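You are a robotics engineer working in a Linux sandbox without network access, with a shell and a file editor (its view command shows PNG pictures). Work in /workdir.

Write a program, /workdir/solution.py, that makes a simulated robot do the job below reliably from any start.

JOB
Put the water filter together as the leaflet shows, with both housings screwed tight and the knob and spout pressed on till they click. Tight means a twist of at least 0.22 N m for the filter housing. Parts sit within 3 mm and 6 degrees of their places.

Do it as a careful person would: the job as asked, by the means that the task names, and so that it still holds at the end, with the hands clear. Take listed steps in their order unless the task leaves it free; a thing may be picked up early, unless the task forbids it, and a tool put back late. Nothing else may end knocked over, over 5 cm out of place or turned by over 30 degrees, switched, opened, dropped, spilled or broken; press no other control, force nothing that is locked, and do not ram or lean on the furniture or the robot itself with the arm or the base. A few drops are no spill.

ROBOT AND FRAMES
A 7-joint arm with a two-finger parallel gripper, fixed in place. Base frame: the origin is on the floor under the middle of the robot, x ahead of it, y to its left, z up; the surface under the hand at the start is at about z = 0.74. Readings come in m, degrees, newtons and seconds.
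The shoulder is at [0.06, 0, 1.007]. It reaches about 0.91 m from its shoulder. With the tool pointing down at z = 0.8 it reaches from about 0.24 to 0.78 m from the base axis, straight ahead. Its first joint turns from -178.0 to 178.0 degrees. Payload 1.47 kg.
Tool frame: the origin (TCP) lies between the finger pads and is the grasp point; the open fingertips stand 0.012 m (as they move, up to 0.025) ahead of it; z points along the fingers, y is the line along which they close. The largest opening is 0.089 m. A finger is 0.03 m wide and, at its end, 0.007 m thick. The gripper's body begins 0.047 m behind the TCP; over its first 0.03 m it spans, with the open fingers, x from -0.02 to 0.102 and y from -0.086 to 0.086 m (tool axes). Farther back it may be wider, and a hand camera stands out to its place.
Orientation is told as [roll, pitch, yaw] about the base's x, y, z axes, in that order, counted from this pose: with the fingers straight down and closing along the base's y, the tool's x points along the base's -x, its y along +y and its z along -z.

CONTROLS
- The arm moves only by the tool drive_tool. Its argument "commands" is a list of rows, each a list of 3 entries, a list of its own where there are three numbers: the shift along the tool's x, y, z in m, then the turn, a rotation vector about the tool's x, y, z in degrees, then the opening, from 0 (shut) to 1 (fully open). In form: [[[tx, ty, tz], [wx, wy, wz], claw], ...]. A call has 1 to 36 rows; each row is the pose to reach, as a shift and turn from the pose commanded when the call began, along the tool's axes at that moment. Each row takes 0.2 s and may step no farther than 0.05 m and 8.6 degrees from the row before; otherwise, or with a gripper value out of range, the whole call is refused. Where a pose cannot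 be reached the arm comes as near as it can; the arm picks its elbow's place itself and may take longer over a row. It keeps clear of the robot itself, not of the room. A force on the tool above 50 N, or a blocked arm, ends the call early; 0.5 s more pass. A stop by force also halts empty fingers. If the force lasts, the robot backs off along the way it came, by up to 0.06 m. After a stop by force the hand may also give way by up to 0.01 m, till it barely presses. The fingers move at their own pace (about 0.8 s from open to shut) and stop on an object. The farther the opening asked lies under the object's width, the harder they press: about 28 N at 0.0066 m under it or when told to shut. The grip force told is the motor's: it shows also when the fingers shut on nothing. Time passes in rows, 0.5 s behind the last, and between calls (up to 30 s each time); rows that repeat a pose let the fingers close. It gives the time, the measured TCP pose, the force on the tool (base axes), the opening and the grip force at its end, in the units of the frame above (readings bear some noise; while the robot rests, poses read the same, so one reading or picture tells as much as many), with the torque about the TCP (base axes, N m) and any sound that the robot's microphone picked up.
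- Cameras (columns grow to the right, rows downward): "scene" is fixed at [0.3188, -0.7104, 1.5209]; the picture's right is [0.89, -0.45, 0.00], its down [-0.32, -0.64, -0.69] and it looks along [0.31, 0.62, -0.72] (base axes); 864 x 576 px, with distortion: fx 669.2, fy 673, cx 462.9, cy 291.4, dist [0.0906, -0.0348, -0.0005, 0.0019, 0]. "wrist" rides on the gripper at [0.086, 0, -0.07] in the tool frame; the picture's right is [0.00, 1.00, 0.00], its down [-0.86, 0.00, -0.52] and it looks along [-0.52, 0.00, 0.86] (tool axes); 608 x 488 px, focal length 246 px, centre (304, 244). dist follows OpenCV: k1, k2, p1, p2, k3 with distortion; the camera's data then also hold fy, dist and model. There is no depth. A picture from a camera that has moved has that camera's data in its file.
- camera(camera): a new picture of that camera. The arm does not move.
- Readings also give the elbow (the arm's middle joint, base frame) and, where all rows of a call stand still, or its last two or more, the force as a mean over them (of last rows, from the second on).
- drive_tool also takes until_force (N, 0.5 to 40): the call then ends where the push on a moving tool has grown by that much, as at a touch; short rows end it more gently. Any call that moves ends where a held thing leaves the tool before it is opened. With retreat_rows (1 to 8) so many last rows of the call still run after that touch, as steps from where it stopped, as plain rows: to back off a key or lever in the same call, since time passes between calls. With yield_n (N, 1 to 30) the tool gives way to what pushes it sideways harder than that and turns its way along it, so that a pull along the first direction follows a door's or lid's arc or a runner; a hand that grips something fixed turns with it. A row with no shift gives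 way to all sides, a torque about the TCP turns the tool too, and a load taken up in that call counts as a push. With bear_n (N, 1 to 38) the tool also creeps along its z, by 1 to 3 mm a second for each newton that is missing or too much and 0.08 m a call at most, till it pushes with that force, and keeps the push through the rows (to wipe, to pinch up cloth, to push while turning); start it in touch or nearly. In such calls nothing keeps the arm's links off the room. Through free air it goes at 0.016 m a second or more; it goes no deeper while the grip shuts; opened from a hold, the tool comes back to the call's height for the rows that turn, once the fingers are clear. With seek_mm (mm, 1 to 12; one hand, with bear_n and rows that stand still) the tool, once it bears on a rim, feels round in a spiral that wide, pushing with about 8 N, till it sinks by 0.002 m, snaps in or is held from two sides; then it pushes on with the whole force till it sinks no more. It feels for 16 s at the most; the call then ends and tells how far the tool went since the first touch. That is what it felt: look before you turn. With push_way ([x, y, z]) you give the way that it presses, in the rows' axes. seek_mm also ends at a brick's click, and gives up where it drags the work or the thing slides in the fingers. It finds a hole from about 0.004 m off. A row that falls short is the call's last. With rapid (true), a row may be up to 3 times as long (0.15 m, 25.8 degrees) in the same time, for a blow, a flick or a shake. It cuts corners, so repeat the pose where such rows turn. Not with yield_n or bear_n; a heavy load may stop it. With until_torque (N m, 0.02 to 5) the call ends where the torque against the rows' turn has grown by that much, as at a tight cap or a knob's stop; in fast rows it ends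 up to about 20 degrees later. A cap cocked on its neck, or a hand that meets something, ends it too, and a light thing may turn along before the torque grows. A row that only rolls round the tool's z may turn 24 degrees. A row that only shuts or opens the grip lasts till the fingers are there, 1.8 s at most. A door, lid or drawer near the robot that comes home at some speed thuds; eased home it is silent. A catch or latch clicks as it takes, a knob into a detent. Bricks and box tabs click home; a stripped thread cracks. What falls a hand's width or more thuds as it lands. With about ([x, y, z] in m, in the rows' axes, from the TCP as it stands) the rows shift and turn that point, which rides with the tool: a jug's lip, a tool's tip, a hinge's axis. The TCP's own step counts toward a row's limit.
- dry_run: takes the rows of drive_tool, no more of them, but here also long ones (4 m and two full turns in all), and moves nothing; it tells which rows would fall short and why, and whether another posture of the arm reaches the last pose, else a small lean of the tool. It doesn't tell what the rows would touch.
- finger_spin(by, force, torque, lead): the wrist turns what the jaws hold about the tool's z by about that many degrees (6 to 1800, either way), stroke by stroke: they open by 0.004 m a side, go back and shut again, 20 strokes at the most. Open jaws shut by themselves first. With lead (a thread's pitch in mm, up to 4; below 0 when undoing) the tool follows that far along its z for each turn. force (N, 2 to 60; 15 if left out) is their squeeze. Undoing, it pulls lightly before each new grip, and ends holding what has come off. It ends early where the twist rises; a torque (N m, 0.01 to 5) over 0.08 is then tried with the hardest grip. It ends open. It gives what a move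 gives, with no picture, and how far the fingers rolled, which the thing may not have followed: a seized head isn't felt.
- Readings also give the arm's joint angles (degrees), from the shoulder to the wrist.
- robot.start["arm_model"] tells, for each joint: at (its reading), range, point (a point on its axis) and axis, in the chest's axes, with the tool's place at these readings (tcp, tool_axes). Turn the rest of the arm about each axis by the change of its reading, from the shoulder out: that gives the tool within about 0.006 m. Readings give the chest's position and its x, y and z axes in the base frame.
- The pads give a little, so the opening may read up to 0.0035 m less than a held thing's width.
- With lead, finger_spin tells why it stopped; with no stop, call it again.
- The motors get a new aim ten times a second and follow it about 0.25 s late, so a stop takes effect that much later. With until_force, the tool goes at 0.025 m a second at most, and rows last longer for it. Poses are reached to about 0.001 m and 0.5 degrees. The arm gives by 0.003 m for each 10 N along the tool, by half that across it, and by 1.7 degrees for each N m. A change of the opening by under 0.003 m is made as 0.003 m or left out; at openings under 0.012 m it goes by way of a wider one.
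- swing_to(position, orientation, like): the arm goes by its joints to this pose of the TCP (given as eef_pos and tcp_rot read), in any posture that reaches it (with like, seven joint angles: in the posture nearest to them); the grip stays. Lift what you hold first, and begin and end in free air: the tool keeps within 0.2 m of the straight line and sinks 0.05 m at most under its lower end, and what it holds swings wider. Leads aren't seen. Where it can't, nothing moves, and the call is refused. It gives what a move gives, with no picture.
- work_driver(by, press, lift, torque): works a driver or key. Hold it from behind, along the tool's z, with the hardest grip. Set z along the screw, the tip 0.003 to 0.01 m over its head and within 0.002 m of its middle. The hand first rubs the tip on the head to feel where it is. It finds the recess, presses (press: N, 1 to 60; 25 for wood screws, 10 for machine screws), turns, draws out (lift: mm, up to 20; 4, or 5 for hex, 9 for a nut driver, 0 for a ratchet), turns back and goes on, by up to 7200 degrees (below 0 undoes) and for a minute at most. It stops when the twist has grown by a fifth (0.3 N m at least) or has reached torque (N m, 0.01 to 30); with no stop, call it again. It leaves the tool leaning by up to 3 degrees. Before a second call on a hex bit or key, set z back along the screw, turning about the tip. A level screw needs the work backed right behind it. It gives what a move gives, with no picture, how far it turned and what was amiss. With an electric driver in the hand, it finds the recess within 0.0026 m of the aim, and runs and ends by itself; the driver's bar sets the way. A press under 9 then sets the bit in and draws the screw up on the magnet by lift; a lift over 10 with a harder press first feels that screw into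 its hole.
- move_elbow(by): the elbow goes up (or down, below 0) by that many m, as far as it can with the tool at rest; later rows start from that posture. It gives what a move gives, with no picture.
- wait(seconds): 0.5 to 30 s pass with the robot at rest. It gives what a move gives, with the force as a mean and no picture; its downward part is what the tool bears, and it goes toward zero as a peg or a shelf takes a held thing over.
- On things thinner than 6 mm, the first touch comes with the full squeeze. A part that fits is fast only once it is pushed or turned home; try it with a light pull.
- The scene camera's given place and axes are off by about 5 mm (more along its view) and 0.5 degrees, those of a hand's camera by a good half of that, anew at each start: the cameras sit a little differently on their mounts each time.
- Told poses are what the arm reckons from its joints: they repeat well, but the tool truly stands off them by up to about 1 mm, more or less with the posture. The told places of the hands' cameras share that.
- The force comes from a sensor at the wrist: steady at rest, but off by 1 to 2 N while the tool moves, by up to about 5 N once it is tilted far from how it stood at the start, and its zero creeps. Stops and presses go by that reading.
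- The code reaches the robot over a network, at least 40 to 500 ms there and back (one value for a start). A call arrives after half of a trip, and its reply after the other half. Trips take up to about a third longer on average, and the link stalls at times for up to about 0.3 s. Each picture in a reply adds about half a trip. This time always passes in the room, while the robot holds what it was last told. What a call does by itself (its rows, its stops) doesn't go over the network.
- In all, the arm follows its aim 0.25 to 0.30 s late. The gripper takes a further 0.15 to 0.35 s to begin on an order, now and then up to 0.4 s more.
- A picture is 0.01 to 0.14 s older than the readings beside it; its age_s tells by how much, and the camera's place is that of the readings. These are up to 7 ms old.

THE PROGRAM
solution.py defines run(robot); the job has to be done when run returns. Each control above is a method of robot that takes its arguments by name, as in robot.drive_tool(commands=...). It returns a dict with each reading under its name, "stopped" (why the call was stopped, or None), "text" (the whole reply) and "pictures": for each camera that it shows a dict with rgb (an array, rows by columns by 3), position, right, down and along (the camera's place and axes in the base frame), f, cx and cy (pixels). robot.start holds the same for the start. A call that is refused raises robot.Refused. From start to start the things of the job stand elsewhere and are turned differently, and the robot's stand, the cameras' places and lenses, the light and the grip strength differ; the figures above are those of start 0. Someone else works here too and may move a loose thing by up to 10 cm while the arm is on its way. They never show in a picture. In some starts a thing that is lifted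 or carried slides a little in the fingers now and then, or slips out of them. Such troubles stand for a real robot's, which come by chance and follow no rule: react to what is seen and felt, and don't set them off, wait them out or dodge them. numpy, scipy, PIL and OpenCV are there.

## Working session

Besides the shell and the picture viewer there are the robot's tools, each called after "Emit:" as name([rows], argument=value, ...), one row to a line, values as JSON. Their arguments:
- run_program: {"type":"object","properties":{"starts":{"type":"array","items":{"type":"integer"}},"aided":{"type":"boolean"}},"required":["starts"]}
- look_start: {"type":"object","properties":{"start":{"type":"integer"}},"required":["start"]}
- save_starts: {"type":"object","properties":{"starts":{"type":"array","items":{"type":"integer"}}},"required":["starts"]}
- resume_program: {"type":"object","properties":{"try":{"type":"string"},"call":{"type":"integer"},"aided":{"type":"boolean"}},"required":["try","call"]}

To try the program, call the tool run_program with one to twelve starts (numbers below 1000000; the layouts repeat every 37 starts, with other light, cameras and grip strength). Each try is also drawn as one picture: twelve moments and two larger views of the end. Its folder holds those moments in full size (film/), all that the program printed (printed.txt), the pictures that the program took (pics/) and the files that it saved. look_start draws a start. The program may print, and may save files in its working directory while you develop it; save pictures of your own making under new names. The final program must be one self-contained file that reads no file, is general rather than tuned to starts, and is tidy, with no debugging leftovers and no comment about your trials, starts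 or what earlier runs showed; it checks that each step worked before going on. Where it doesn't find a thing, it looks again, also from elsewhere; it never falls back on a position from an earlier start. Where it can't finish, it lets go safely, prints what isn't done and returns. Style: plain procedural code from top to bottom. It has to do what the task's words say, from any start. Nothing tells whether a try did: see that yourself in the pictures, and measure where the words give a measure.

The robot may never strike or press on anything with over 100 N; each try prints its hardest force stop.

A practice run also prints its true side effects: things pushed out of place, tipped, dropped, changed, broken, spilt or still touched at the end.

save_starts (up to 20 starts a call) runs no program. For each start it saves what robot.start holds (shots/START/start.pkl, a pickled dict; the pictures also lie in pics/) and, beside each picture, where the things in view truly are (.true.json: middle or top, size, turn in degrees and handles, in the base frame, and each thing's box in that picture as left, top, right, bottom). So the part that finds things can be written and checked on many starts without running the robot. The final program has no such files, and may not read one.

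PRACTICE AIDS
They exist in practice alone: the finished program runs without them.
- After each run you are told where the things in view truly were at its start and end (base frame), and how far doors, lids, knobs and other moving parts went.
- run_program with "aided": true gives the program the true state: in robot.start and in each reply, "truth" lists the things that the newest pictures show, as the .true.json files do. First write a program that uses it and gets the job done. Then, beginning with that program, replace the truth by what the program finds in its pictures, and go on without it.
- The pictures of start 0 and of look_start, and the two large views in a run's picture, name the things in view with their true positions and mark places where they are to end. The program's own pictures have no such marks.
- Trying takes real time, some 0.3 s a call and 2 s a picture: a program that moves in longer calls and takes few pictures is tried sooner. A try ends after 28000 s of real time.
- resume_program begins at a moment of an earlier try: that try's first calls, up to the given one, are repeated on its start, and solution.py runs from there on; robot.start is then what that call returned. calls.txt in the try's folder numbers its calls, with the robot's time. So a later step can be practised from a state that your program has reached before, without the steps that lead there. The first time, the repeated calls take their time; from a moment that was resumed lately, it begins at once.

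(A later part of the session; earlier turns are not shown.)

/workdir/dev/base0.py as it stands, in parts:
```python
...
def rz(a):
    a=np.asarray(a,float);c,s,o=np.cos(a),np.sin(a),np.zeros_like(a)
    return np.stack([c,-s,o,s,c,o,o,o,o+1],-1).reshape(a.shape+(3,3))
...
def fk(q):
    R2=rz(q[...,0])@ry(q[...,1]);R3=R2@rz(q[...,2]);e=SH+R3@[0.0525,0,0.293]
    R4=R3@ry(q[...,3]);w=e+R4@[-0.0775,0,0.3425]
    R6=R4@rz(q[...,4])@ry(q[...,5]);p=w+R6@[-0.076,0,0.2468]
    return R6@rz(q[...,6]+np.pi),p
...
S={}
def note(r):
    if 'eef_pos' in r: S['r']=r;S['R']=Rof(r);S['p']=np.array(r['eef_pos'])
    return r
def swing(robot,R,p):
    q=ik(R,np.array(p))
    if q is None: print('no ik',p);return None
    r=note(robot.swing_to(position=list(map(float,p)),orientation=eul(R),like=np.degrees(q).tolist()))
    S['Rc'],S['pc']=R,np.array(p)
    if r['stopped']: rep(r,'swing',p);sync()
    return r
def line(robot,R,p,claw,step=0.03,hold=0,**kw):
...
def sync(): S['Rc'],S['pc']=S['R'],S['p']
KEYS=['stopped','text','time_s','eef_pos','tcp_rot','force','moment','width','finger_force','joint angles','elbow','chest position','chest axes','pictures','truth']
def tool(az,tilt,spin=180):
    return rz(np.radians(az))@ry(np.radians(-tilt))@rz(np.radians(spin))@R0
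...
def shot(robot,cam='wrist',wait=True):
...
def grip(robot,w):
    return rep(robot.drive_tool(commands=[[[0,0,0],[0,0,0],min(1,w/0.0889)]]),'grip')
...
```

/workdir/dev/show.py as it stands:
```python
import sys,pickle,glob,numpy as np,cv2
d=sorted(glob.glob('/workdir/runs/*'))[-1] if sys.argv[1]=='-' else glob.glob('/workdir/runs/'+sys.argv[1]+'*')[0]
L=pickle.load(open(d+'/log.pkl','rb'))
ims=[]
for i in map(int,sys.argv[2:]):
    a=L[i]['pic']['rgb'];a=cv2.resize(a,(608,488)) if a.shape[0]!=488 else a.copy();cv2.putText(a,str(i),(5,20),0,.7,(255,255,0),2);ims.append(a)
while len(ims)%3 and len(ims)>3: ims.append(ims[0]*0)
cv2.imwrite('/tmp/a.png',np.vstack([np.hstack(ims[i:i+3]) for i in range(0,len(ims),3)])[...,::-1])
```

```bash
cd /workdir; cat runs/010_start0/calls.txt | tail -32 | tr '\n' ';'; cat > dev/ex3.py <<'E'
def run(robot):
    note(robot.wait(seconds=0.5));sync()
    S['watch']='knob';S['n']=300
    T=np.array([0.622,-0.21,0.768])
    R=tool(0,0,150)
    swing(robot,R,T+[0,0,0.12]);grip(robot,0)
    line(robot,R,T+[0,0,0.06],0,hold=2)
    line(robot,R,T+[0,0,0.04],0,step=0.002,until_force=4);shot(robot)
    for k in range(12):
        r=line(robot,R,S['pc']-[0,0,0.002],0,hold=2)
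        print([l for l in r['text'].split('\n') if l.split(':')[0] not in KEYS and not l.startswith('joints')])
        if r['stopped']: break
    shot(robot)
    line(robot,R,T+[0,0,0.09],0,hold=2);grip(robot,0.045);shot(robot)
    line(robot,R,T+[0,0,0.031],0.5,hold=2);grip(robot,0)
    for k in range(4):
        r=line(robot,R,S['pc']+[0,0,0.0015],0,hold=2);shot(robot)
E
cat dev/base0.py dev/ex3.py > solution.py
```

```text
112 269.4 s wait;113 269.5 s camera;114 271.6 s drive_tool;115 274.2 s drive_tool;116 275.3 s wait;117 275.4 s camera;118 277.3 s drive_tool;119 278.5 s wait;120 278.6 s camera;121 280.6 s swing_to;122 282.5 s drive_tool;123 283.6 s wait;124 283.7 s camera;125 286.7 s drive_tool;126 287.8 s wait;127 287.9 s camera;128 290.6 s drive_tool;129 291.8 s wait;130 291.9 s camera;131 294.7 s drive_tool;132 295.8 s wait;133 295.9 s camera;134 298.6 s drive_tool;135 299.7 s wait;136 299.8 s camera;137 302.6 s drive_tool;138 303.6 s wait;139 303.8 s camera;140 305.9 s drive_tool;141 307.4 s drive_tool;142 308.4 s wait;143 308.6 s camera;
```

Emit:
resume_program(try="runs/010_start0", call=143, aided=true)

```text
start 0: the program ran to its end; ended at 352 s after 39 calls; force stops 0; side effects: wf knob is still touched; picture: runs/011_start0/film.png
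truly, at the start (base frame, m): sealing ring middle [0.59, -0.345, 0.754], turned -90.0 degrees; white filter cartridge middle [0.515, -0.017, 0.787], turned 167.0 degrees; sealing ring middle [0.59, -0.435, 0.754], turned -90.0 degrees; black filter cartridge middle [0.803, -0.045, 0.787], turned 32.0 degrees; filter housing middle [0.764, 0.11, 0.768], turned 89.0 degrees; filter housing middle [0.531, 0.176, 0.768], turned -22.0 degrees; spout middle [0.767, -0.08, 0.751], turned -67.0 degrees; tap knob middle [0.736, -0.208, 0.751], turned 24.0 degrees
truly, at the end (base frame, m): sealing ring middle [0.64, -0.008, 0.77], turned -94.0 degrees; white filter cartridge middle [0.64, -0.009, 0.83], turned 167.0 degrees; sealing ring middle [0.64, -0.096, 0.77], turned -85.0 degrees; black filter cartridge middle [0.761, -0.125, 0.764], turned 132.0 degrees; filter housing middle [0.64, -0.008, 0.839], turned 173.0 degrees; spout middle [0.762, -0.078, 0.752], turned -126.0 degrees; tap knob middle [0.622, -0.21, 0.779], turned 29.0 degrees; leaflet middle [0.989, -0.072, 0.873], turned -97.0 degrees
15.97]']
line [ 0.  -0.4 11.7] 324.9 [0.622, -0.2104, 0.8153] [0.0, -0.1, 150.1] F [-10.5, 4.1, 19.3] M [0.12, 0.34, 0.0] w 0.0 21.9 
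['mean force: [-10.47, 3.96, 19.12]']
line [ 0.  -0.4 13.7] 326.1 [0.622, -0.2104, 0.8153] [0.0, -0.1, 150.1] F [-12.3, 4.7, 22.5] M [0.16, 0.4, 0.0] w 0.0 21.8 
['mean force: [-12.17, 4.6, 22.19]']
line [ 0.  -0.4 15.6] 327.4 [0.622, -0.2104, 0.8152] [0.0, -0.1, 150.1] F [-14.1, 5.3, 25.5] M [0.19, 0.46, 0.0] w 0.0 22.1 
['mean force: [-14.09, 5.3, 25.55]']
line [ 0.  -0.4 17.6] 328.6 [0.622, -0.2104, 0.8152] [0.0, -0.1, 150.1] F [-15.8, 5.9, 28.8] M [0.21, 0.51, 0.0] w 0.0 22.5 
['mean force: [-15.76, 5.92, 28.63]']
line [ 0.1 -0.4 19.5] 329.9 [0.6221, -0.2104, 0.8151] [0.0, -0.2, 150.1] F [-17.5, 6.6, 31.9] M [0.24, 0.6, 0.0] w 0.0 22.3 
['mean force: [-17.29, 6.49, 31.65]']
line [ 0.1 -0.4 21.5] 331.2 [0.6221, -0.2104, 0.8151] [0.0, -0.2, 150.1] F [-18.2, 7.0, 33.5] M [0.24, 0.66, 0.0] w 0.0 22.1 
['mean force: [-18.3, 6.89, 33.49]']
line [ 0.  -0.3 22.8] 332.5 [0.622, -0.2103, 0.8144] [0.0, -0.2, 150.2] F [-20.2, 7.8, 36.9] M [0.24, 0.71, 0.01] w 0.0 21.4  heard=snap
['mean force: [-20.14, 7.62, 36.61]', 'heard: snap']
   shot 1 [('tap kno', [0.622, -0.21, 0.779], 29.0, 1)]
line [-0.3  0.1  0.5] 335.4 [0.6217, -0.2099, 0.8585] [0.0, 0.0, 150.1] F [0.0, 0.0, 0.0] M [-0.02, -0.02, 0.0] w 0.0 21.7 
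grip 337.1 [0.6217, -0.21, 0.8584] [0.0, 0.0, 150.1] F [-0.1, 0.1, 0.0] M [-0.03, -0.03, -0.01] w 0.0454 0.0 
   shot 2 [('tap kno', [0.622, -0.21, 0.779], 29.0, 0)]
line [0.  0.2 0.1] 339.9 [0.622, -0.2098, 0.7991] [0.0, 0.0, 150.1] F [0.2, -0.2, 0.0] M [0.02, 0.02, -0.01] w 0.0454 0.1 
grip 341.3 [0.6218, -0.2099, 0.7991] [0.0, 0.0, 150.1] F [0.1, -0.8, 0.0] M [0.06, 0.03, -0.01] w 0.0295 27.7 
line [-0.2  0.1 -1.4] 342.6 [0.6218, -0.2099, 0.7991] [0.0, 0.0, 150.1] F [0.7, -0.7, -2.4] M [0.03, -0.02, -0.01] w 0.0295 28.0 
   shot 3 [('tap kno', [0.622, -0.21, 0.779], 29.0, 0)]
line [-0.2  0.1 -2.9] 345.1 [0.6218, -0.2099, 0.7991] [0.0, 0.0, 150.1] F [1.8, -0.9, -7.8] M [0.01, -0.02, -0.01] w 0.0295 27.8 
   shot 4 [('tap kno', [0.622, -0.21, 0.779], 29.0, 0)]
line [-0.2  0.1 -4.4] 347.7 [0.6218, -0.2099, 0.7991] [0.0, 0.0, 150.1] F [1.5, -0.7, -11.2] M [0.01, -0.01, -0.01] w 0.0295 28.1 
   shot 5 [('tap kno', [0.622, -0.21, 0.779], 29.0, 0)]
line [-0.2  0.1 -5.8] 350.2 [0.6218, -0.2099, 0.7992] [0.0, 0.0, 150.2] F [2.4, -1.1, -15.3] M [-0.03, -0.03, 0.01] w 0.0295 28.5 
   shot 6 [('tap kno', [0.622, -0.21, 0.779], 29.0, 0)]
```

```bash
cd /workdir; d=$(ls -d runs/* | tail -1); echo $d; head -24 $d/printed.txt | cut -c1-220
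```

```text
runs/011_start0
grip 312.1 [0.622, -0.2104, 0.8881] [0.0, 0.0, 150.1] F [-0.1, -0.2, -0.1] M [0.02, -0.03, -0.01] w 0.0 21.7 
line [-0.3  0.   0.5] 313.6 [0.6217, -0.21, 0.8285] [0.0, 0.0, 150.1] F [-0.1, 0.0, 0.0] M [-0.01, -0.03, 0.0] w 0.0 21.5 
line [-0.3 -0.3  7.6] 316.0 [0.6217, -0.2103, 0.8156] [0.0, 0.0, 150.1] F [0.0, 0.0, 0.3] M [-0.01, -0.01, -0.01] w 0.0 21.6 stopped in row 9: the force on the tool changed by as much as was asked; the commanded pose now
   shot 0 [('tap kno', [0.622, -0.21, 0.781], 29.0, 0)]
line [-0.1 -0.4  1.9] 318.6 [0.6219, -0.2104, 0.8155] [0.0, 0.0, 150.1] F [-1.5, 0.6, 3.3] M [0.02, 0.05, 0.0] w 0.0 22.0 
['mean force: [-1.43, 0.56, 3.1]']
line [-0.1 -0.4  3.9] 319.8 [0.6219, -0.2104, 0.8155] [0.0, 0.0, 150.1] F [-3.3, 1.3, 6.5] M [0.05, 0.11, 0.0] w 0.0 22.2 
['mean force: [-3.38, 1.3, 6.43]']
line [-0.1 -0.4  5.8] 321.1 [0.6219, -0.2104, 0.8154] [0.0, 0.0, 150.1] F [-5.2, 1.9, 9.6] M [0.08, 0.16, 0.0] w 0.0 22.1 
['mean force: [-5.16, 1.95, 9.57]']
line [-0.1 -0.4  7.8] 322.3 [0.6219, -0.2104, 0.8154] [0.0, -0.1, 150.1] F [-7.0, 2.5, 13.0] M [0.11, 0.21, 0.0] w 0.0 22.5 
['mean force: [-6.97, 2.62, 12.83]']
line [ 0.  -0.4  9.8] 323.6 [0.622, -0.2104, 0.8154] [0.0, -0.1, 150.1] F [-8.7, 3.2, 16.1] M [0.13, 0.28, 0.0] w 0.0 22.0 
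['mean force: [-8.75, 3.3, 15.97]']
line [ 0.  -0.4 11.7] 324.9 [0.622, -0.2104, 0.8153] [0.0, -0.1, 150.1] F [-10.5, 4.1, 19.3] M [0.12, 0.34, 0.0] w 0.0 21.9 
['mean force: [-10.47, 3.96, 19.12]']
line [ 0.  -0.4 13.7] 326.1 [0.622, -0.2104, 0.8153] [0.0, -0.1, 150.1] F [-12.3, 4.7, 22.5] M [0.16, 0.4, 0.0] w 0.0 21.8 
['mean force: [-12.17, 4.6, 22.19]']
line [ 0.  -0.4 15.6] 327.4 [0.622, -0.2104, 0.8152] [0.0, -0.1, 150.1] F [-14.1, 5.3, 25.5] M [0.19, 0.46, 0.0] w 0.0 22.1 
['mean force: [-14.09, 5.3, 25.55]']
line [ 0.  -0.4 17.6] 328.6 [0.622, -0.2104, 0.8152] [0.0, -0.1, 150.1] F [-15.8, 5.9, 28.8] M [0.21, 0.51, 0.0] w 0.0 22.5 
['mean force: [-15.76, 5.92, 28.63]']
line [ 0.1 -0.4 19.5] 329.9 [0.6221, -0.2104, 0.8151] [0.0, -0.2, 150.1] F [-17.5, 6.6, 31.9] M [0.24, 0.6, 0.0] w 0.0 22.3 
['mean force: [-17.29, 6.49, 31.65]']
```

```bash
cd /workdir; cat > /tmp/c.py <<'E'
exec(open('dev/base0.py').read())
def jac(q):
    R,p=fk(q);J=[]
    for i in range(7):
        d=np.zeros(7);d[i]=1e-6;R2,p2=fk(q+d);J.append(np.r_[p2-p,Rot.from_matrix(R2@R.T).as_rotvec()]/1e-6)
    return np.array(J).T
q=np.radians([-21.0, 35.6, 0.6, 93.8, -0.5, 50.6, 9.6]);J=jac(q)
W=np.array([-17.3,6.5,31.7,0.24,0.6,0])
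dq=np.linalg.pinv(J)@[0,0,0.0195,0,0,0]
print(J.T@W,dq,J.T@W/dq)
for K in ([1500,1500,1000,1000,1000,800,800],):
    C=J@np.diag(1/np.array(K))@J.T;print(C@W*1e3, C@[0,0,40,0,0,0]*1e3)
E
python3 /tmp/c.py
```

```text
[  0.0148 -14.8383   0.0962  -4.2408   0.0291   2.7973  -0.0004] [-0.0002 -0.0311  0.0003 -0.0099  0.0004  0.041  -0.0003] [-87.2142 477.1805 329.5589 428.0737  69.7855  68.2256   1.4725]
[ 2.6321 -0.9456  7.3537 -3.7505 -9.9531  0.042 ] [  9.7494  -3.6341  16.068  -12.4779 -33.2102   0.0061]
```

```bash
cd /workdir; cat >> dev/base0.py <<'E'
def jac(q):
    R,p=fk(q);J=[]
    for i in range(7):
        d=np.zeros(7);d[i]=1e-6;R2,p2=fk(q+d);J.append(np.r_[p2-p,Rot.from_matrix(R2@R.T).as_rotvec()]/1e-6)
    return np.array(J).T
def press(robot,at,forces):
    for f in forces:
        r=S['r'];J=jac(np.radians(r['joint angles']));R=S['R']
        C=J@np.diag(1/np.array([1500,1500,1000,1000,1000,800,800]))@J.T
        C[:3,:3]+=R@np.diag([.15e-3,.15e-3,.3e-3])@R.T;C[3:,3:]+=np.eye(3)*0.02
        F=np.array([0,0,f]);W=np.r_[F,np.cross(at-S['p'],F)]
        d=-C@(W-np.r_[r.get('mean force',r['force']),r['moment']])
        r=line(robot,Rot.from_rotvec(d[3:]).as_matrix()@S['Rc'],S['pc']+d[:3],S['claw'],step=0.003,hold=2)
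        if r['stopped'] or 'heard' in r: break
E
cat > dev/ex3.py <<'E'
def run(robot):
    note(robot.start)
    S['watch']='spout';S['n']=60
    Rs=Rot.from_euler('xyz',[-.053,.054,-1.808]).as_matrix();a,h=Rs[:,0],Rs[:,1];n=np.cross(a,h)
    P=np.c_[h,np.cross(a,h),a];o=np.array([.7653,.001,.7565])
    al=np.radians(50);z=-a*np.cos(al)-n*np.sin(al);x=-a*np.sin(al)+n*np.cos(al);R=np.c_[x,np.cross(z,x),z]
    g=o+a*0.085-0.017*z+0.004*x
    swing(robot,R,g+[0,0,0.15]);grip(robot,0.025)
    line(robot,R,g+[0,0,0.05],.28);shot(robot)
    line(robot,R,g+[0,0,0.01],.28)
    line(robot,R,g,.28,step=0.003,hold=2,until_force=5)
    grip(robot,0);shot(robot)
    Rr=P.T@S['R'];pr=P.T@(S['p']-o)
    line(robot,R,g+[0,0,0.2],0);shot(robot)
    G=rz(np.pi);H=np.array([.658,-.166,.768])
    R=G@Rr;p=H+G@pr
    swing(robot,R,p+[0,0,0.1]);line(robot,R,p+[0,0,0.008],0,hold=3);shot(robot)
    line(robot,R,p-[0,0,0.018],0,step=0.002,until_force=4);shot(robot)
    if S['p'][2]>p[2]-0.005:
        r=line(robot,R,S['pc'],0,hold=2,bear_n=10,seek_mm=4,push_way=(R.T@[0,0,-1]).tolist());shot(robot)
    grip(robot,0.025);shot(robot)
    line(robot,R,S['pc']-0.06*R[:,2],.28,hold=2);shot(robot);shot(robot,'scene')
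E
cat dev/base0.py dev/ex3.py > solution.py
```

```text
(no output)
```

Emit:
run_program(starts=[0], aided=true)

```text
start 0: the program ran to its end; ended at 35 s after 27 calls; force stops 0; side effects: none; picture: runs/012_start0/film.png
truly, at the start (base frame, m): sealing ring middle [0.59, -0.345, 0.754], turned -90.0 degrees; white filter cartridge middle [0.515, -0.017, 0.787], turned 167.0 degrees; sealing ring middle [0.59, -0.435, 0.754], turned -90.0 degrees; black filter cartridge middle [0.803, -0.045, 0.787], turned 32.0 degrees; filter housing middle [0.764, 0.11, 0.768], turned 89.0 degrees; filter housing middle [0.531, 0.176, 0.768], turned -22.0 degrees; spout middle [0.767, -0.08, 0.751], turned -67.0 degrees; tap knob middle [0.736, -0.208, 0.751], turned 24.0 degrees
truly, at the end (base frame, m): sealing ring middle [0.59, -0.345, 0.754], turned -90.0 degrees; white filter cartridge middle [0.515, -0.017, 0.787], turned 167.0 degrees; sealing ring middle [0.59, -0.435, 0.754], turned -90.0 degrees; black filter cartridge middle [0.803, -0.045, 0.787], turned 32.0 degrees; filter housing middle [0.764, 0.11, 0.768], turned 89.0 degrees; filter housing middle [0.531, 0.176, 0.768], turned -22.0 degrees; spout middle [0.636, -0.166, 0.832], turned -91.0 degrees; tap knob middle [0.736, -0.208, 0.751], turned 24.0 degrees; leaflet middle [0.989, -0.072, 0.873], turned -97.0 degrees
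grip 4.1 [0.744, -0.0901, 0.9171] [-4.2, 43.1, -106.3] F [-0.3, -0.1, 0.4] M [-0.02, -0.03, 0.0] w 0.0248 0.0 
line [-0.3  0.1 -0.7] 5.7 [0.7438, -0.09, 0.8163] [-4.2, 43.2, -106.3] F [-0.1, -0.1, 0.3] M [-0.02, -0.01, 0.02] w 0.0248 0.1 
   shot 0 [('spout', [0.767, -0.08, 0.751], -67.0, 94)]
line [ 0.3  0.5 -0.2] 8.2 [0.7444, -0.0896, 0.7768] [-4.2, 43.1, -106.3] F [-0.3, -0.1, -0.4] M [0.05, -0.04, 0.0] w 0.0248 0.1 
line [ 0.3 -0.3  2.2] 10.0 [0.7444, -0.0904, 0.7692] [-4.0, 43.2, -106.2] F [-0.9, -0.4, 2.8] M [0.07, -0.03, 0.04] w 0.0245 0.1 
grip 11.3 [0.7451, -0.0908, 0.7687] [-3.7, 43.2, -106.1] F [1.1, -0.8, 2.5] M [0.07, -0.11, -0.01] w 0.0086 28.0 
   shot 1 [('spout', [0.769, -0.08, 0.751], -58.0, 94)]
line [-0.6  0.4  0.2] 14.9 [0.7435, -0.0897, 0.9672] [-4.1, 43.2, -106.2] F [-0.1, 0.0, -0.5] M [0.01, -0.02, 0.01] w 0.0086 28.4 
   shot 2 [('spout', [0.767, -0.079, 0.949], -56.0, 94)]
no ik [ 0.6571 -0.1833  0.9612]
line [-0.1  0.3 -0.5] 22.4 [0.657, -0.183, 0.8687] [0.2, -49.9, 90.4] F [-0.5, -0.2, -0.5] M [0.02, -0.06, -0.02] w 0.0086 28.2 
   shot 3 [('spout', [0.636, -0.165, 0.854], -91.0, 1)]
line [ 0.5 -0.3  3.6] 27.2 [0.6576, -0.1836, 0.8468] [0.1, -49.9, 90.5] F [0.4, -0.4, 1.0] M [0.03, -0.07, 0.02] w 0.0086 27.7 stopped in row 14: the force on the tool changed by as much 
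   shot 4 [('spout', [0.636, -0.165, 0.832], -91.0, 1)]
grip 29.6 [0.6571, -0.1833, 0.8464] [0.5, -50.0, 90.1] F [-0.3, -0.2, 0.4] M [-0.03, -0.04, 0.01] w 0.0248 0.1 
   shot 5 [('spout', [0.636, -0.166, 0.832], -91.0, 0)]
line [ -1.7  23.2 -20.6] 32.3 [0.6557, -0.206, 0.8649] [0.3, -49.7, 89.9] F [-0.1, 0.0, 0.2] M [-0.02, -0.02, 0.02] w 0.0248 0.0  out of reach, approached as far as the arm can=row 2 (row 2: the arm is stretched; short by 0.031 m and 0.0 degrees)
   shot 6 [('spout', [0.636, -0.166, 0.832], -91.0, 0)]
   shot 7 [('spout', [0.636, -0.166, 0.832], -91.0, 0)]
```

```bash
cd /workdir; d=$(ls -d runs/* | tail -1); python3 dev/show.py - 0 2 3 4 -2 -1; tail -1 $d/calls.txt
```

```text
27 34.8 s camera
```

View /tmp/a.png

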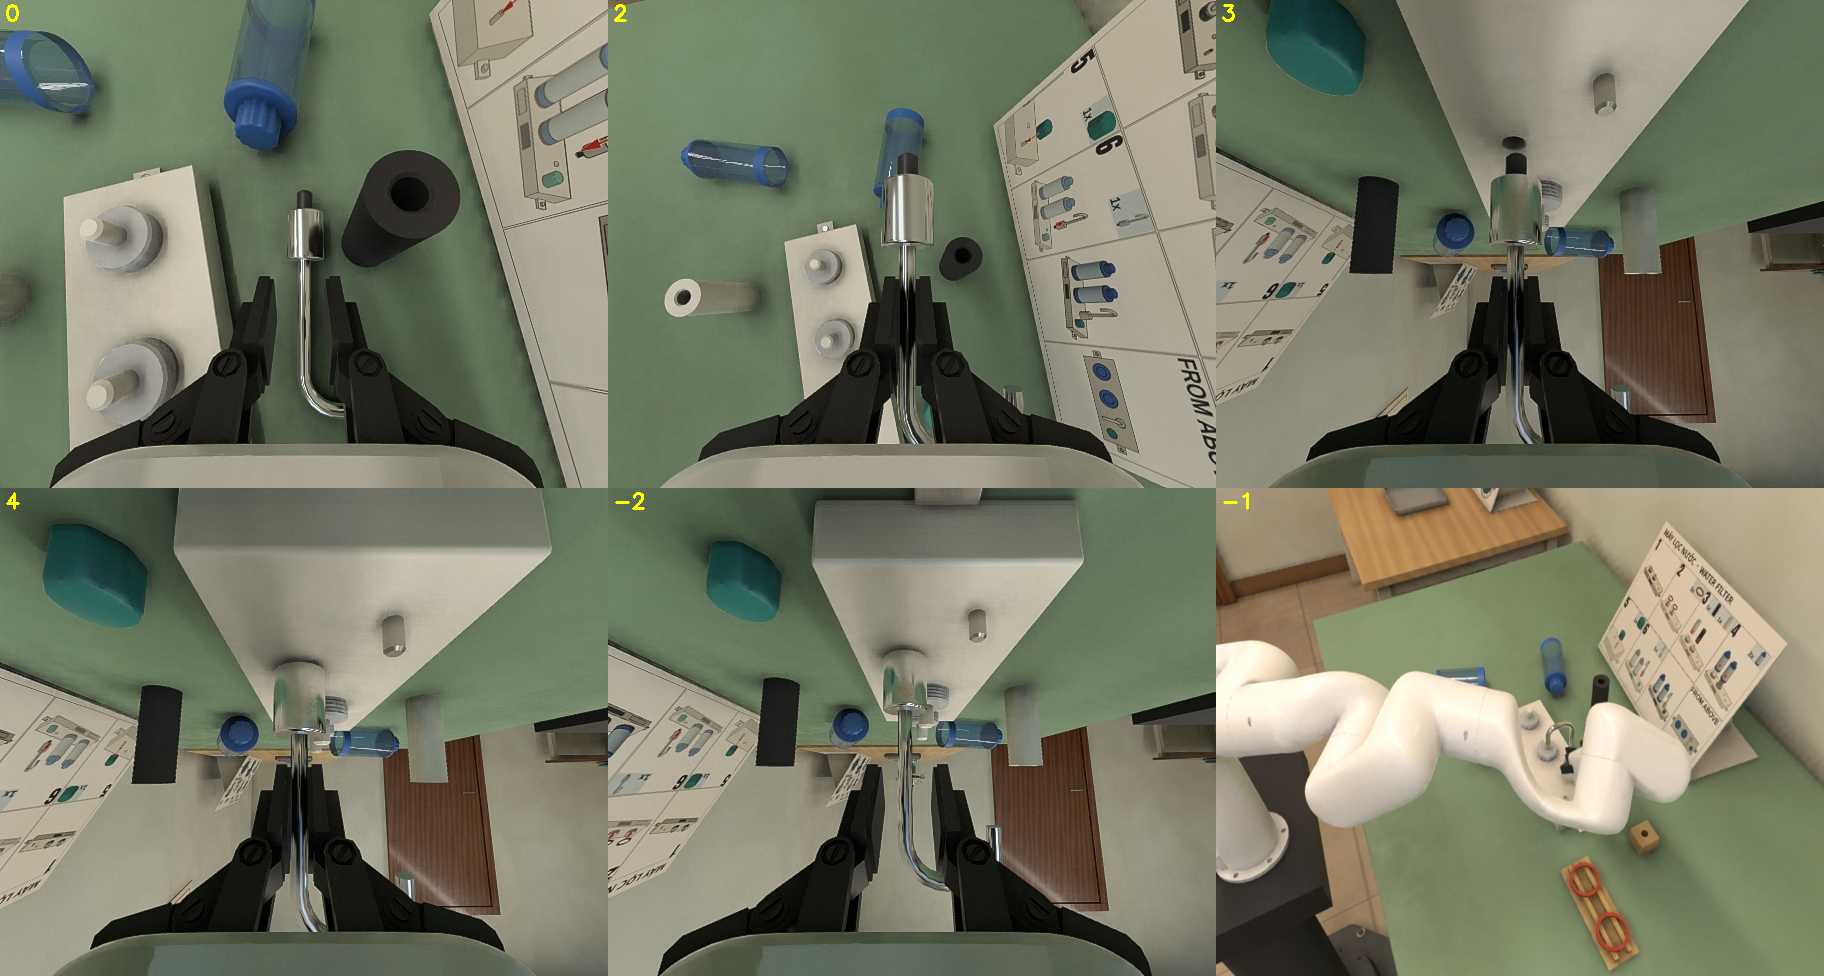

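```bash
cd /workdir; ls; ls dev runs shots/0 shots/0/pics; cat dev/base0.py; cat dev/meas.py
```

```text
dev
pics
runs
shots
solution.py
start0
dev:
base0.py
ex1.py
ex2.py
ex3.py
kin.py
meas.py
mont.py
show.py

runs:
003_start1
004_start0
005_start0
006_start0
007_start0
008_start0
009_start0
010_start0
011_start0
012_start0

shots/0:
pics
start.pkl

shots/0/pics:
000_scene.json
000_scene.png
000_scene.true.json
000_wrist.json
000_wrist.png
000_wrist.true.json
import numpy as np, pickle
from scipy.spatial.transform import Rotation as Rot
np.set_printoptions(precision=4,suppress=True,linewidth=200)
R0=np.diag([-1.,1,-1])
JP=np.array([[0.06,0,0],[0.06,0,0],[0.06,0,0.293],[0.1125,0,0.293],[0.035,0,0.6355],[0.035,0,0.6355],[-0.041,0,0.7325]])+[0,0,1.007]
LIM=np.radians([[-175,175],[-116,118],[-175,175],[-3,181],[-175,175],[-95,178],[-175,175]])
SH=np.array([0.06,0,1.007])
def rz(a):
    a=np.asarray(a,float);c,s,o=np.cos(a),np.sin(a),np.zeros_like(a)
    return np.stack([c,-s,o,s,c,o,o,o,o+1],-1).reshape(a.shape+(3,3))
def ry(a):
    a=np.asarray(a,float);c,s,o=np.cos(a),np.sin(a),np.zeros_like(a)
    return np.stack([c,o,s,o,o+1,o,-s,o,c],-1).reshape(a.shape+(3,3))
def fk(q):
    R2=rz(q[...,0])@ry(q[...,1]);R3=R2@rz(q[...,2]);e=SH+R3@[0.0525,0,0.293]
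    R4=R3@ry(q[...,3]);w=e+R4@[-0.0775,0,0.3425]
    R6=R4@rz(q[...,4])@ry(q[...,5]);p=w+R6@[-0.076,0,0.2468]
    return R6@rz(q[...,6]+np.pi),p
def ik(R,p):
    q7=np.radians(np.arange(-170,171,2.))
    R6=R@rz(-q7-np.pi);w=p-R6@[-0.076,0,0.2468]-SH;d=np.linalg.norm(w,axis=-1)
    a,b=np.hypot(.0525,.293),np.hypot(.0775,.3425)
    c=(d*d-a*a-b*b)/(2*a*b);ok=c<0.998
    q4=np.arccos(np.clip(c,-1,1))+np.arctan2(.0525,.293)+np.arctan2(.0775,.3425)
    u=ry(-q4)@[0.0525,0,0.293]+[-0.0775,0,0.3425]
    v=np.einsum('nji,nj->ni',R6,w)
    s=-v[:,1]/u[:,0];ok&=np.abs(s)<1
    out=[]
    for q5 in (np.arcsin(np.clip(s,-1,1)),np.pi-np.arcsin(np.clip(s,-1,1))):
        q6=np.arctan2(u[:,0]*np.cos(q5),u[:,2])-np.arctan2(v[:,0],v[:,2])
        R3=R6@ry(-q6)@rz(-q5)@ry(-q4)
        q1=np.arctan2(R3[:,1,2],R3[:,0,2]);q2=np.arccos(np.clip(R3[:,2,2],-1,1));q3=np.arctan2(R3[:,2,1],-R3[:,2,0])
        for q in (np.stack([q1,q2,q3,q4,q5,q6,q7],-1),np.stack([q1+np.pi,-q2,q3+np.pi,q4,q5,q6,q7],-1)):
            q=(q+np.pi)%(2*np.pi)-np.pi
            out.append(q[ok&((q>LIM[:,0]+.05)&(q<LIM[:,1]-.05)).all(1)])
    q=np.concatenate(out)
    if not len(q): return None
    return q[np.argmin(q[:,2]**2+.3*q[:,4]**2)]
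def Rof(r): return Rot.from_euler('xyz',r['tcp_rot'],degrees=True).as_matrix()@R0
def eul(R): return Rot.from_matrix(R@R0).as_euler('xyz',degrees=True).tolist()
S={}
def note(r):
    if 'eef_pos' in r: S['r']=r;S['R']=Rof(r);S['p']=np.array(r['eef_pos'])
    return r
def swing(robot,R,p):
    q=ik(R,np.array(p))
    if q is None: print('no ik',p);return None
    r=note(robot.swing_to(position=list(map(float,p)),orientation=eul(R),like=np.degrees(q).tolist()))
    S['Rc'],S['pc']=R,np.array(p)
    if r['stopped']: rep(r,'swing',p);sync()
    return r
def line(robot,R,p,claw,step=0.03,hold=0,**kw):
    p=np.array(p);R1,p1=S['Rc'],S['pc']
    d=R1.T@(p-p1);w=Rot.from_matrix(R1.T@R).as_rotvec(degrees=True)
    n=int(max(1,np.ceil(np.linalg.norm(d)/step),np.ceil(np.linalg.norm(w)/7)))
    rows=[[(d*k/n).tolist(),(w*k/n).tolist(),claw] for k in list(range(1,n+1))+[n]*hold]
    r=note(robot.drive_tool(commands=rows,**kw))
    if r['stopped'] or 'bear_n' in kw:
        k=np.clip((S['p']-p1)@(p-p1)/((p-p1)@(p-p1)+1e-12),0,1)
        S['Rc'],S['pc']=(R,p1+k*(p-p1)) if 'line' in (r['stopped'] or '') else (S['R'],S['p'])
    else: S['Rc'],S['pc']=R,p
    rep(r,'line %s'%np.round(1e3*(S['p']-p),1),p)
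    return r
def sync(): S['Rc'],S['pc']=S['R'],S['p']
KEYS=['stopped','text','time_s','eef_pos','tcp_rot','force','moment','width','finger_force','joint angles','elbow','chest position','chest axes','pictures','truth']
def tool(az,tilt,spin=180):
    return rz(np.radians(az))@ry(np.radians(-tilt))@rz(np.radians(spin))@R0
def campose(target,dist,R):
    return np.array(target)-dist*R@np.array([-0.5174,0,0.8557])-R@np.array([0.086,0,-0.07])
LOG=[]
def shot(robot,cam='wrist',wait=True):
    if wait: note(robot.wait(seconds=0.5))
    r=robot.camera(camera=cam)
    LOG.append(dict(pic=r['pictures'][cam],cam=cam,truth=r.get('truth'),r={k:v for k,v in S['r'].items() if k!='pictures'}))
    pickle.dump(LOG,open('log.pkl','wb'))
    print('   shot',len(LOG)-1,[(t['name'][:7],t['centre'],t['yaw'],t['tilt']) for t in r.get('truth',{}).get('things',[]) if S.get('watch','#') in t['name']] if isinstance(r.get('truth'),dict) else [(t['name'][:7],t['centre'],t['yaw'],t['tilt']) for t in r.get('truth') or [] if S.get('watch','#') in t['name']])
    if 0:
        w=r['pictures'][cam];print('   cam',len(LOG)-1,np.round(1e3*S['R'].T@(w['position']-S['p']),1),np.round(1e3*S['R'].T@w['along'],1),np.round(1e3*(fk(np.radians(S['r']['joint angles']))[1]-S['p']),1))

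def rep(r,n,p=None):
    note(r)
    print(n,r['time_s'],r['eef_pos'],r['tcp_rot'],'F',r['force'],'M',r['moment'],'w',r['width'],r['finger_force'],(r['stopped'] or '')[:S.get('n',60)],*[f'{k}={r[k]}' for k in r if k not in KEYS and not k.startswith('joints allow') and k!='mean force' and not k.startswith('stop')])
    return r
def grip(robot,w):
    return rep(robot.drive_tool(commands=[[[0,0,0],[0,0,0],min(1,w/0.0889)]]),'grip')
def tip(w): return 0.012+0.055*(np.sqrt(1-((w/2-0.009)/0.055)**2)-0.7644)
def jac(q):
    R,p=fk(q);J=[]
    for i in range(7):
        d=np.zeros(7);d[i]=1e-6;R2,p2=fk(q+d);J.append(np.r_[p2-p,Rot.from_matrix(R2@R.T).as_rotvec()]/1e-6)
    return np.array(J).T
def press(robot,at,forces):
    for f in forces:
        r=S['r'];J=jac(np.radians(r['joint angles']));R=S['R']
        C=J@np.diag(1/np.array([1500,1500,1000,1000,1000,800,800]))@J.T
        C[:3,:3]+=R@np.diag([.15e-3,.15e-3,.3e-3])@R.T;C[3:,3:]+=np.eye(3)*0.02
        F=np.array([0,0,f]);W=np.r_[F,np.cross(at-S['p'],F)]
        d=-C@(W-np.r_[r.get('mean force',r['force']),r['moment']])
        r=line(robot,Rot.from_rotvec(d[3:]).as_matrix()@S['Rc'],S['pc']+d[:3],S['claw'],step=0.003,hold=2)
        if r['stopped'] or 'heard' in r: break
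import pickle,numpy as np,cv2
from scipy.spatial.transform import Rotation as Rot
from scipy.optimize import least_squares
from scipy.ndimage import map_coordinates
np.set_printoptions(precision=4,suppress=True,linewidth=200)
R0=np.diag([-1.,1,-1])
def cam(l,cal=np.zeros(7),mode='cam'):
    p=l['pic'];C=np.c_[p['right'],p['down'],p['along']];o=p['position']
    if mode=='eef':
        R=Rot.from_euler('xyz',l['r']['tcp_rot'],degrees=True).as_matrix()@R0
        o=np.array(l['r']['eef_pos'])+R@[0.086,0,-0.07]
    U,_,V=np.linalg.svd(C);C=U@V
    return C@Rot.from_rotvec(cal[3:6]).as_matrix(),o+C@cal[:3],p['f']*(1+cal[6]),np.array([p['cx'],p['cy']])
def proj(c,P):
    q=(P-c[1])@c[0];return q[...,:2]/q[...,2:]*c[2]+c[3]
def tri(cs,uvs):
    A=0;b=0
    for c,uv in zip(cs,uvs):
        d=c[0]@np.r_[(np.array(uv)-c[3])/c[2],1];d/=np.linalg.norm(d);M=np.eye(3)-np.outer(d,d);A=A+M;b=b+M@c[1]
    return np.linalg.solve(A,b)
def seg(a,b,n=30):
    s=np.linspace(.06,.94,n)[:,None];a=np.array(a);b=np.array(b);return a+(b-a)*s,np.tile((b-a)/np.linalg.norm(b-a),(n,1))
def circ(c,r,ax=(0,0,1),n=32,a0=0,a1=2*np.pi,e1=None):
    ax=np.array(ax,float)
    if e1 is None: e1=np.cross(ax,[.3,.5,.81])
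    e1=e1-ax*(e1@ax);e1=e1/np.linalg.norm(e1);e2=np.cross(ax,e1);a=np.linspace(a0,a1,n,endpoint=False)[:,None]
    return c+r*(np.cos(a)*e1+np.sin(a)*e2),-np.sin(a)*e1+np.cos(a)*e2
def sides(a,b,r,eye,n=12):
    a=np.array(a);b=np.array(b);ax=(b-a)/np.linalg.norm(b-a);e=eye-a;e=e-ax*(e@ax);d=np.linalg.norm(e);e/=d;f=np.cross(ax,e);c=r/d;s=np.sqrt(1-c*c)
    return [seg(a+r*(c*e+k*s*f),b+r*(c*e+k*s*f),n) for k in(1,-1)]
def search(img,uv,n,k):
    s=np.arange(-k-1,k+1.01,.25);P=uv[:,None]+s[None,:,None]*n[:,None]
    t=np.c_[-n[:,1],n[:,0]][:,None]
    v=sum(np.stack([map_coordinates(img[...,c],[(P+o*t)[...,1],(P+o*t)[...,0]],order=1,mode='nearest') for c in range(3)],-1) for o in(-1,0,1))/3
    g=np.linalg.norm(v[:,4:]-v[:,:-4],axis=-1);s=s[2:-2];i=np.argmax(g*np.exp(-.5*(s/k)**2),1);m=g[np.arange(len(g)),i]
    w=np.clip(g-.5*m[:,None],0,None)*(np.abs(s[None]-s[i][:,None])<1.6)
    return (w*s).sum(1)/(w.sum(1)+1e-9),m,v
def fit(L,views,model,x0,free,cal=np.zeros(7),calfree=(),mode='cam',ks=(6,4,3,2,2),thr=6,draw=None):
    x=dict(x0);cal=cal.copy();calfree=list(calfree)
    imgs={i:cv2.GaussianBlur(L[i]['pic']['rgb'].astype(np.float32),(0,0),.5) for i in views}
    def pts(x,cal,i):
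        c=cam(L[i],cal,mode);E=model(x,c[1]);P=np.vstack([e[0] for e in E]);T=np.vstack([e[1] for e in E])
        uv=proj(c,P);t=proj(c,P+1e-4*T)-uv;t/=np.linalg.norm(t,axis=1)[:,None];return uv,np.c_[t[:,1],-t[:,0]],np.concatenate([[j]*len(e[0]) for j,e in enumerate(E)])
    for k in ks:
        obs={}
        for i in views:
            uv,n,g=pts(x,cal,i);d,m,v=search(imgs[i],uv,n,k)
            ok=(m>thr)&(uv>4).all(1)&(uv<[603,440]).all(1)&~((uv[:,1]>290)&(np.abs(uv[:,0]-304)>80));obs[i]=(uv+d[:,None]*n,n,ok,g)
        def unp(z):
            xx=dict(x);xx.update(zip(free,z));cc=cal.copy();cc[calfree]=z[len(free):];return xx,cc
        def res(z):
            xx,cc=unp(z);return np.concatenate([((pts(xx,cc,i)[0]-obs[i][0])*obs[i][1]).sum(1)[obs[i][2]] for i in views])
        r=least_squares(res,np.r_[[x[f] for f in free],cal[calfree]],loss='cauchy',f_scale=max(.3,k/6),x_scale=1e-3,max_nfev=12);x,cal=unp(r.x)
    print('median res',np.median(np.abs(r.fun)),{k:round(float(v)*1e3,2) for k,v in x.items()},'cal',cal*1e3)
    if draw:
        out=[]
        for i in draw:
            uv,n,g=pts(x,cal,i);c=np.clip(uv.mean(0),[draw_w,draw_h],[608-draw_w,488-draw_h]).astype(int);s=300/draw_w
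            a=cv2.resize(L[i]['pic']['rgb'][c[1]-draw_h:c[1]+draw_h,c[0]-draw_w:c[0]+draw_w],None,fx=s,fy=s,interpolation=cv2.INTER_CUBIC)
            for u in uv: cv2.circle(a,tuple(np.round((u-c+[draw_w,draw_h]+.5)*s-.5).astype(int).tolist()),1,(255,0,255),-1)
            out.append(a)
        cv2.imwrite('/tmp/a.png',np.hstack(out)[...,::-1])
    return x,cal
draw_w,draw_h=75,75
```

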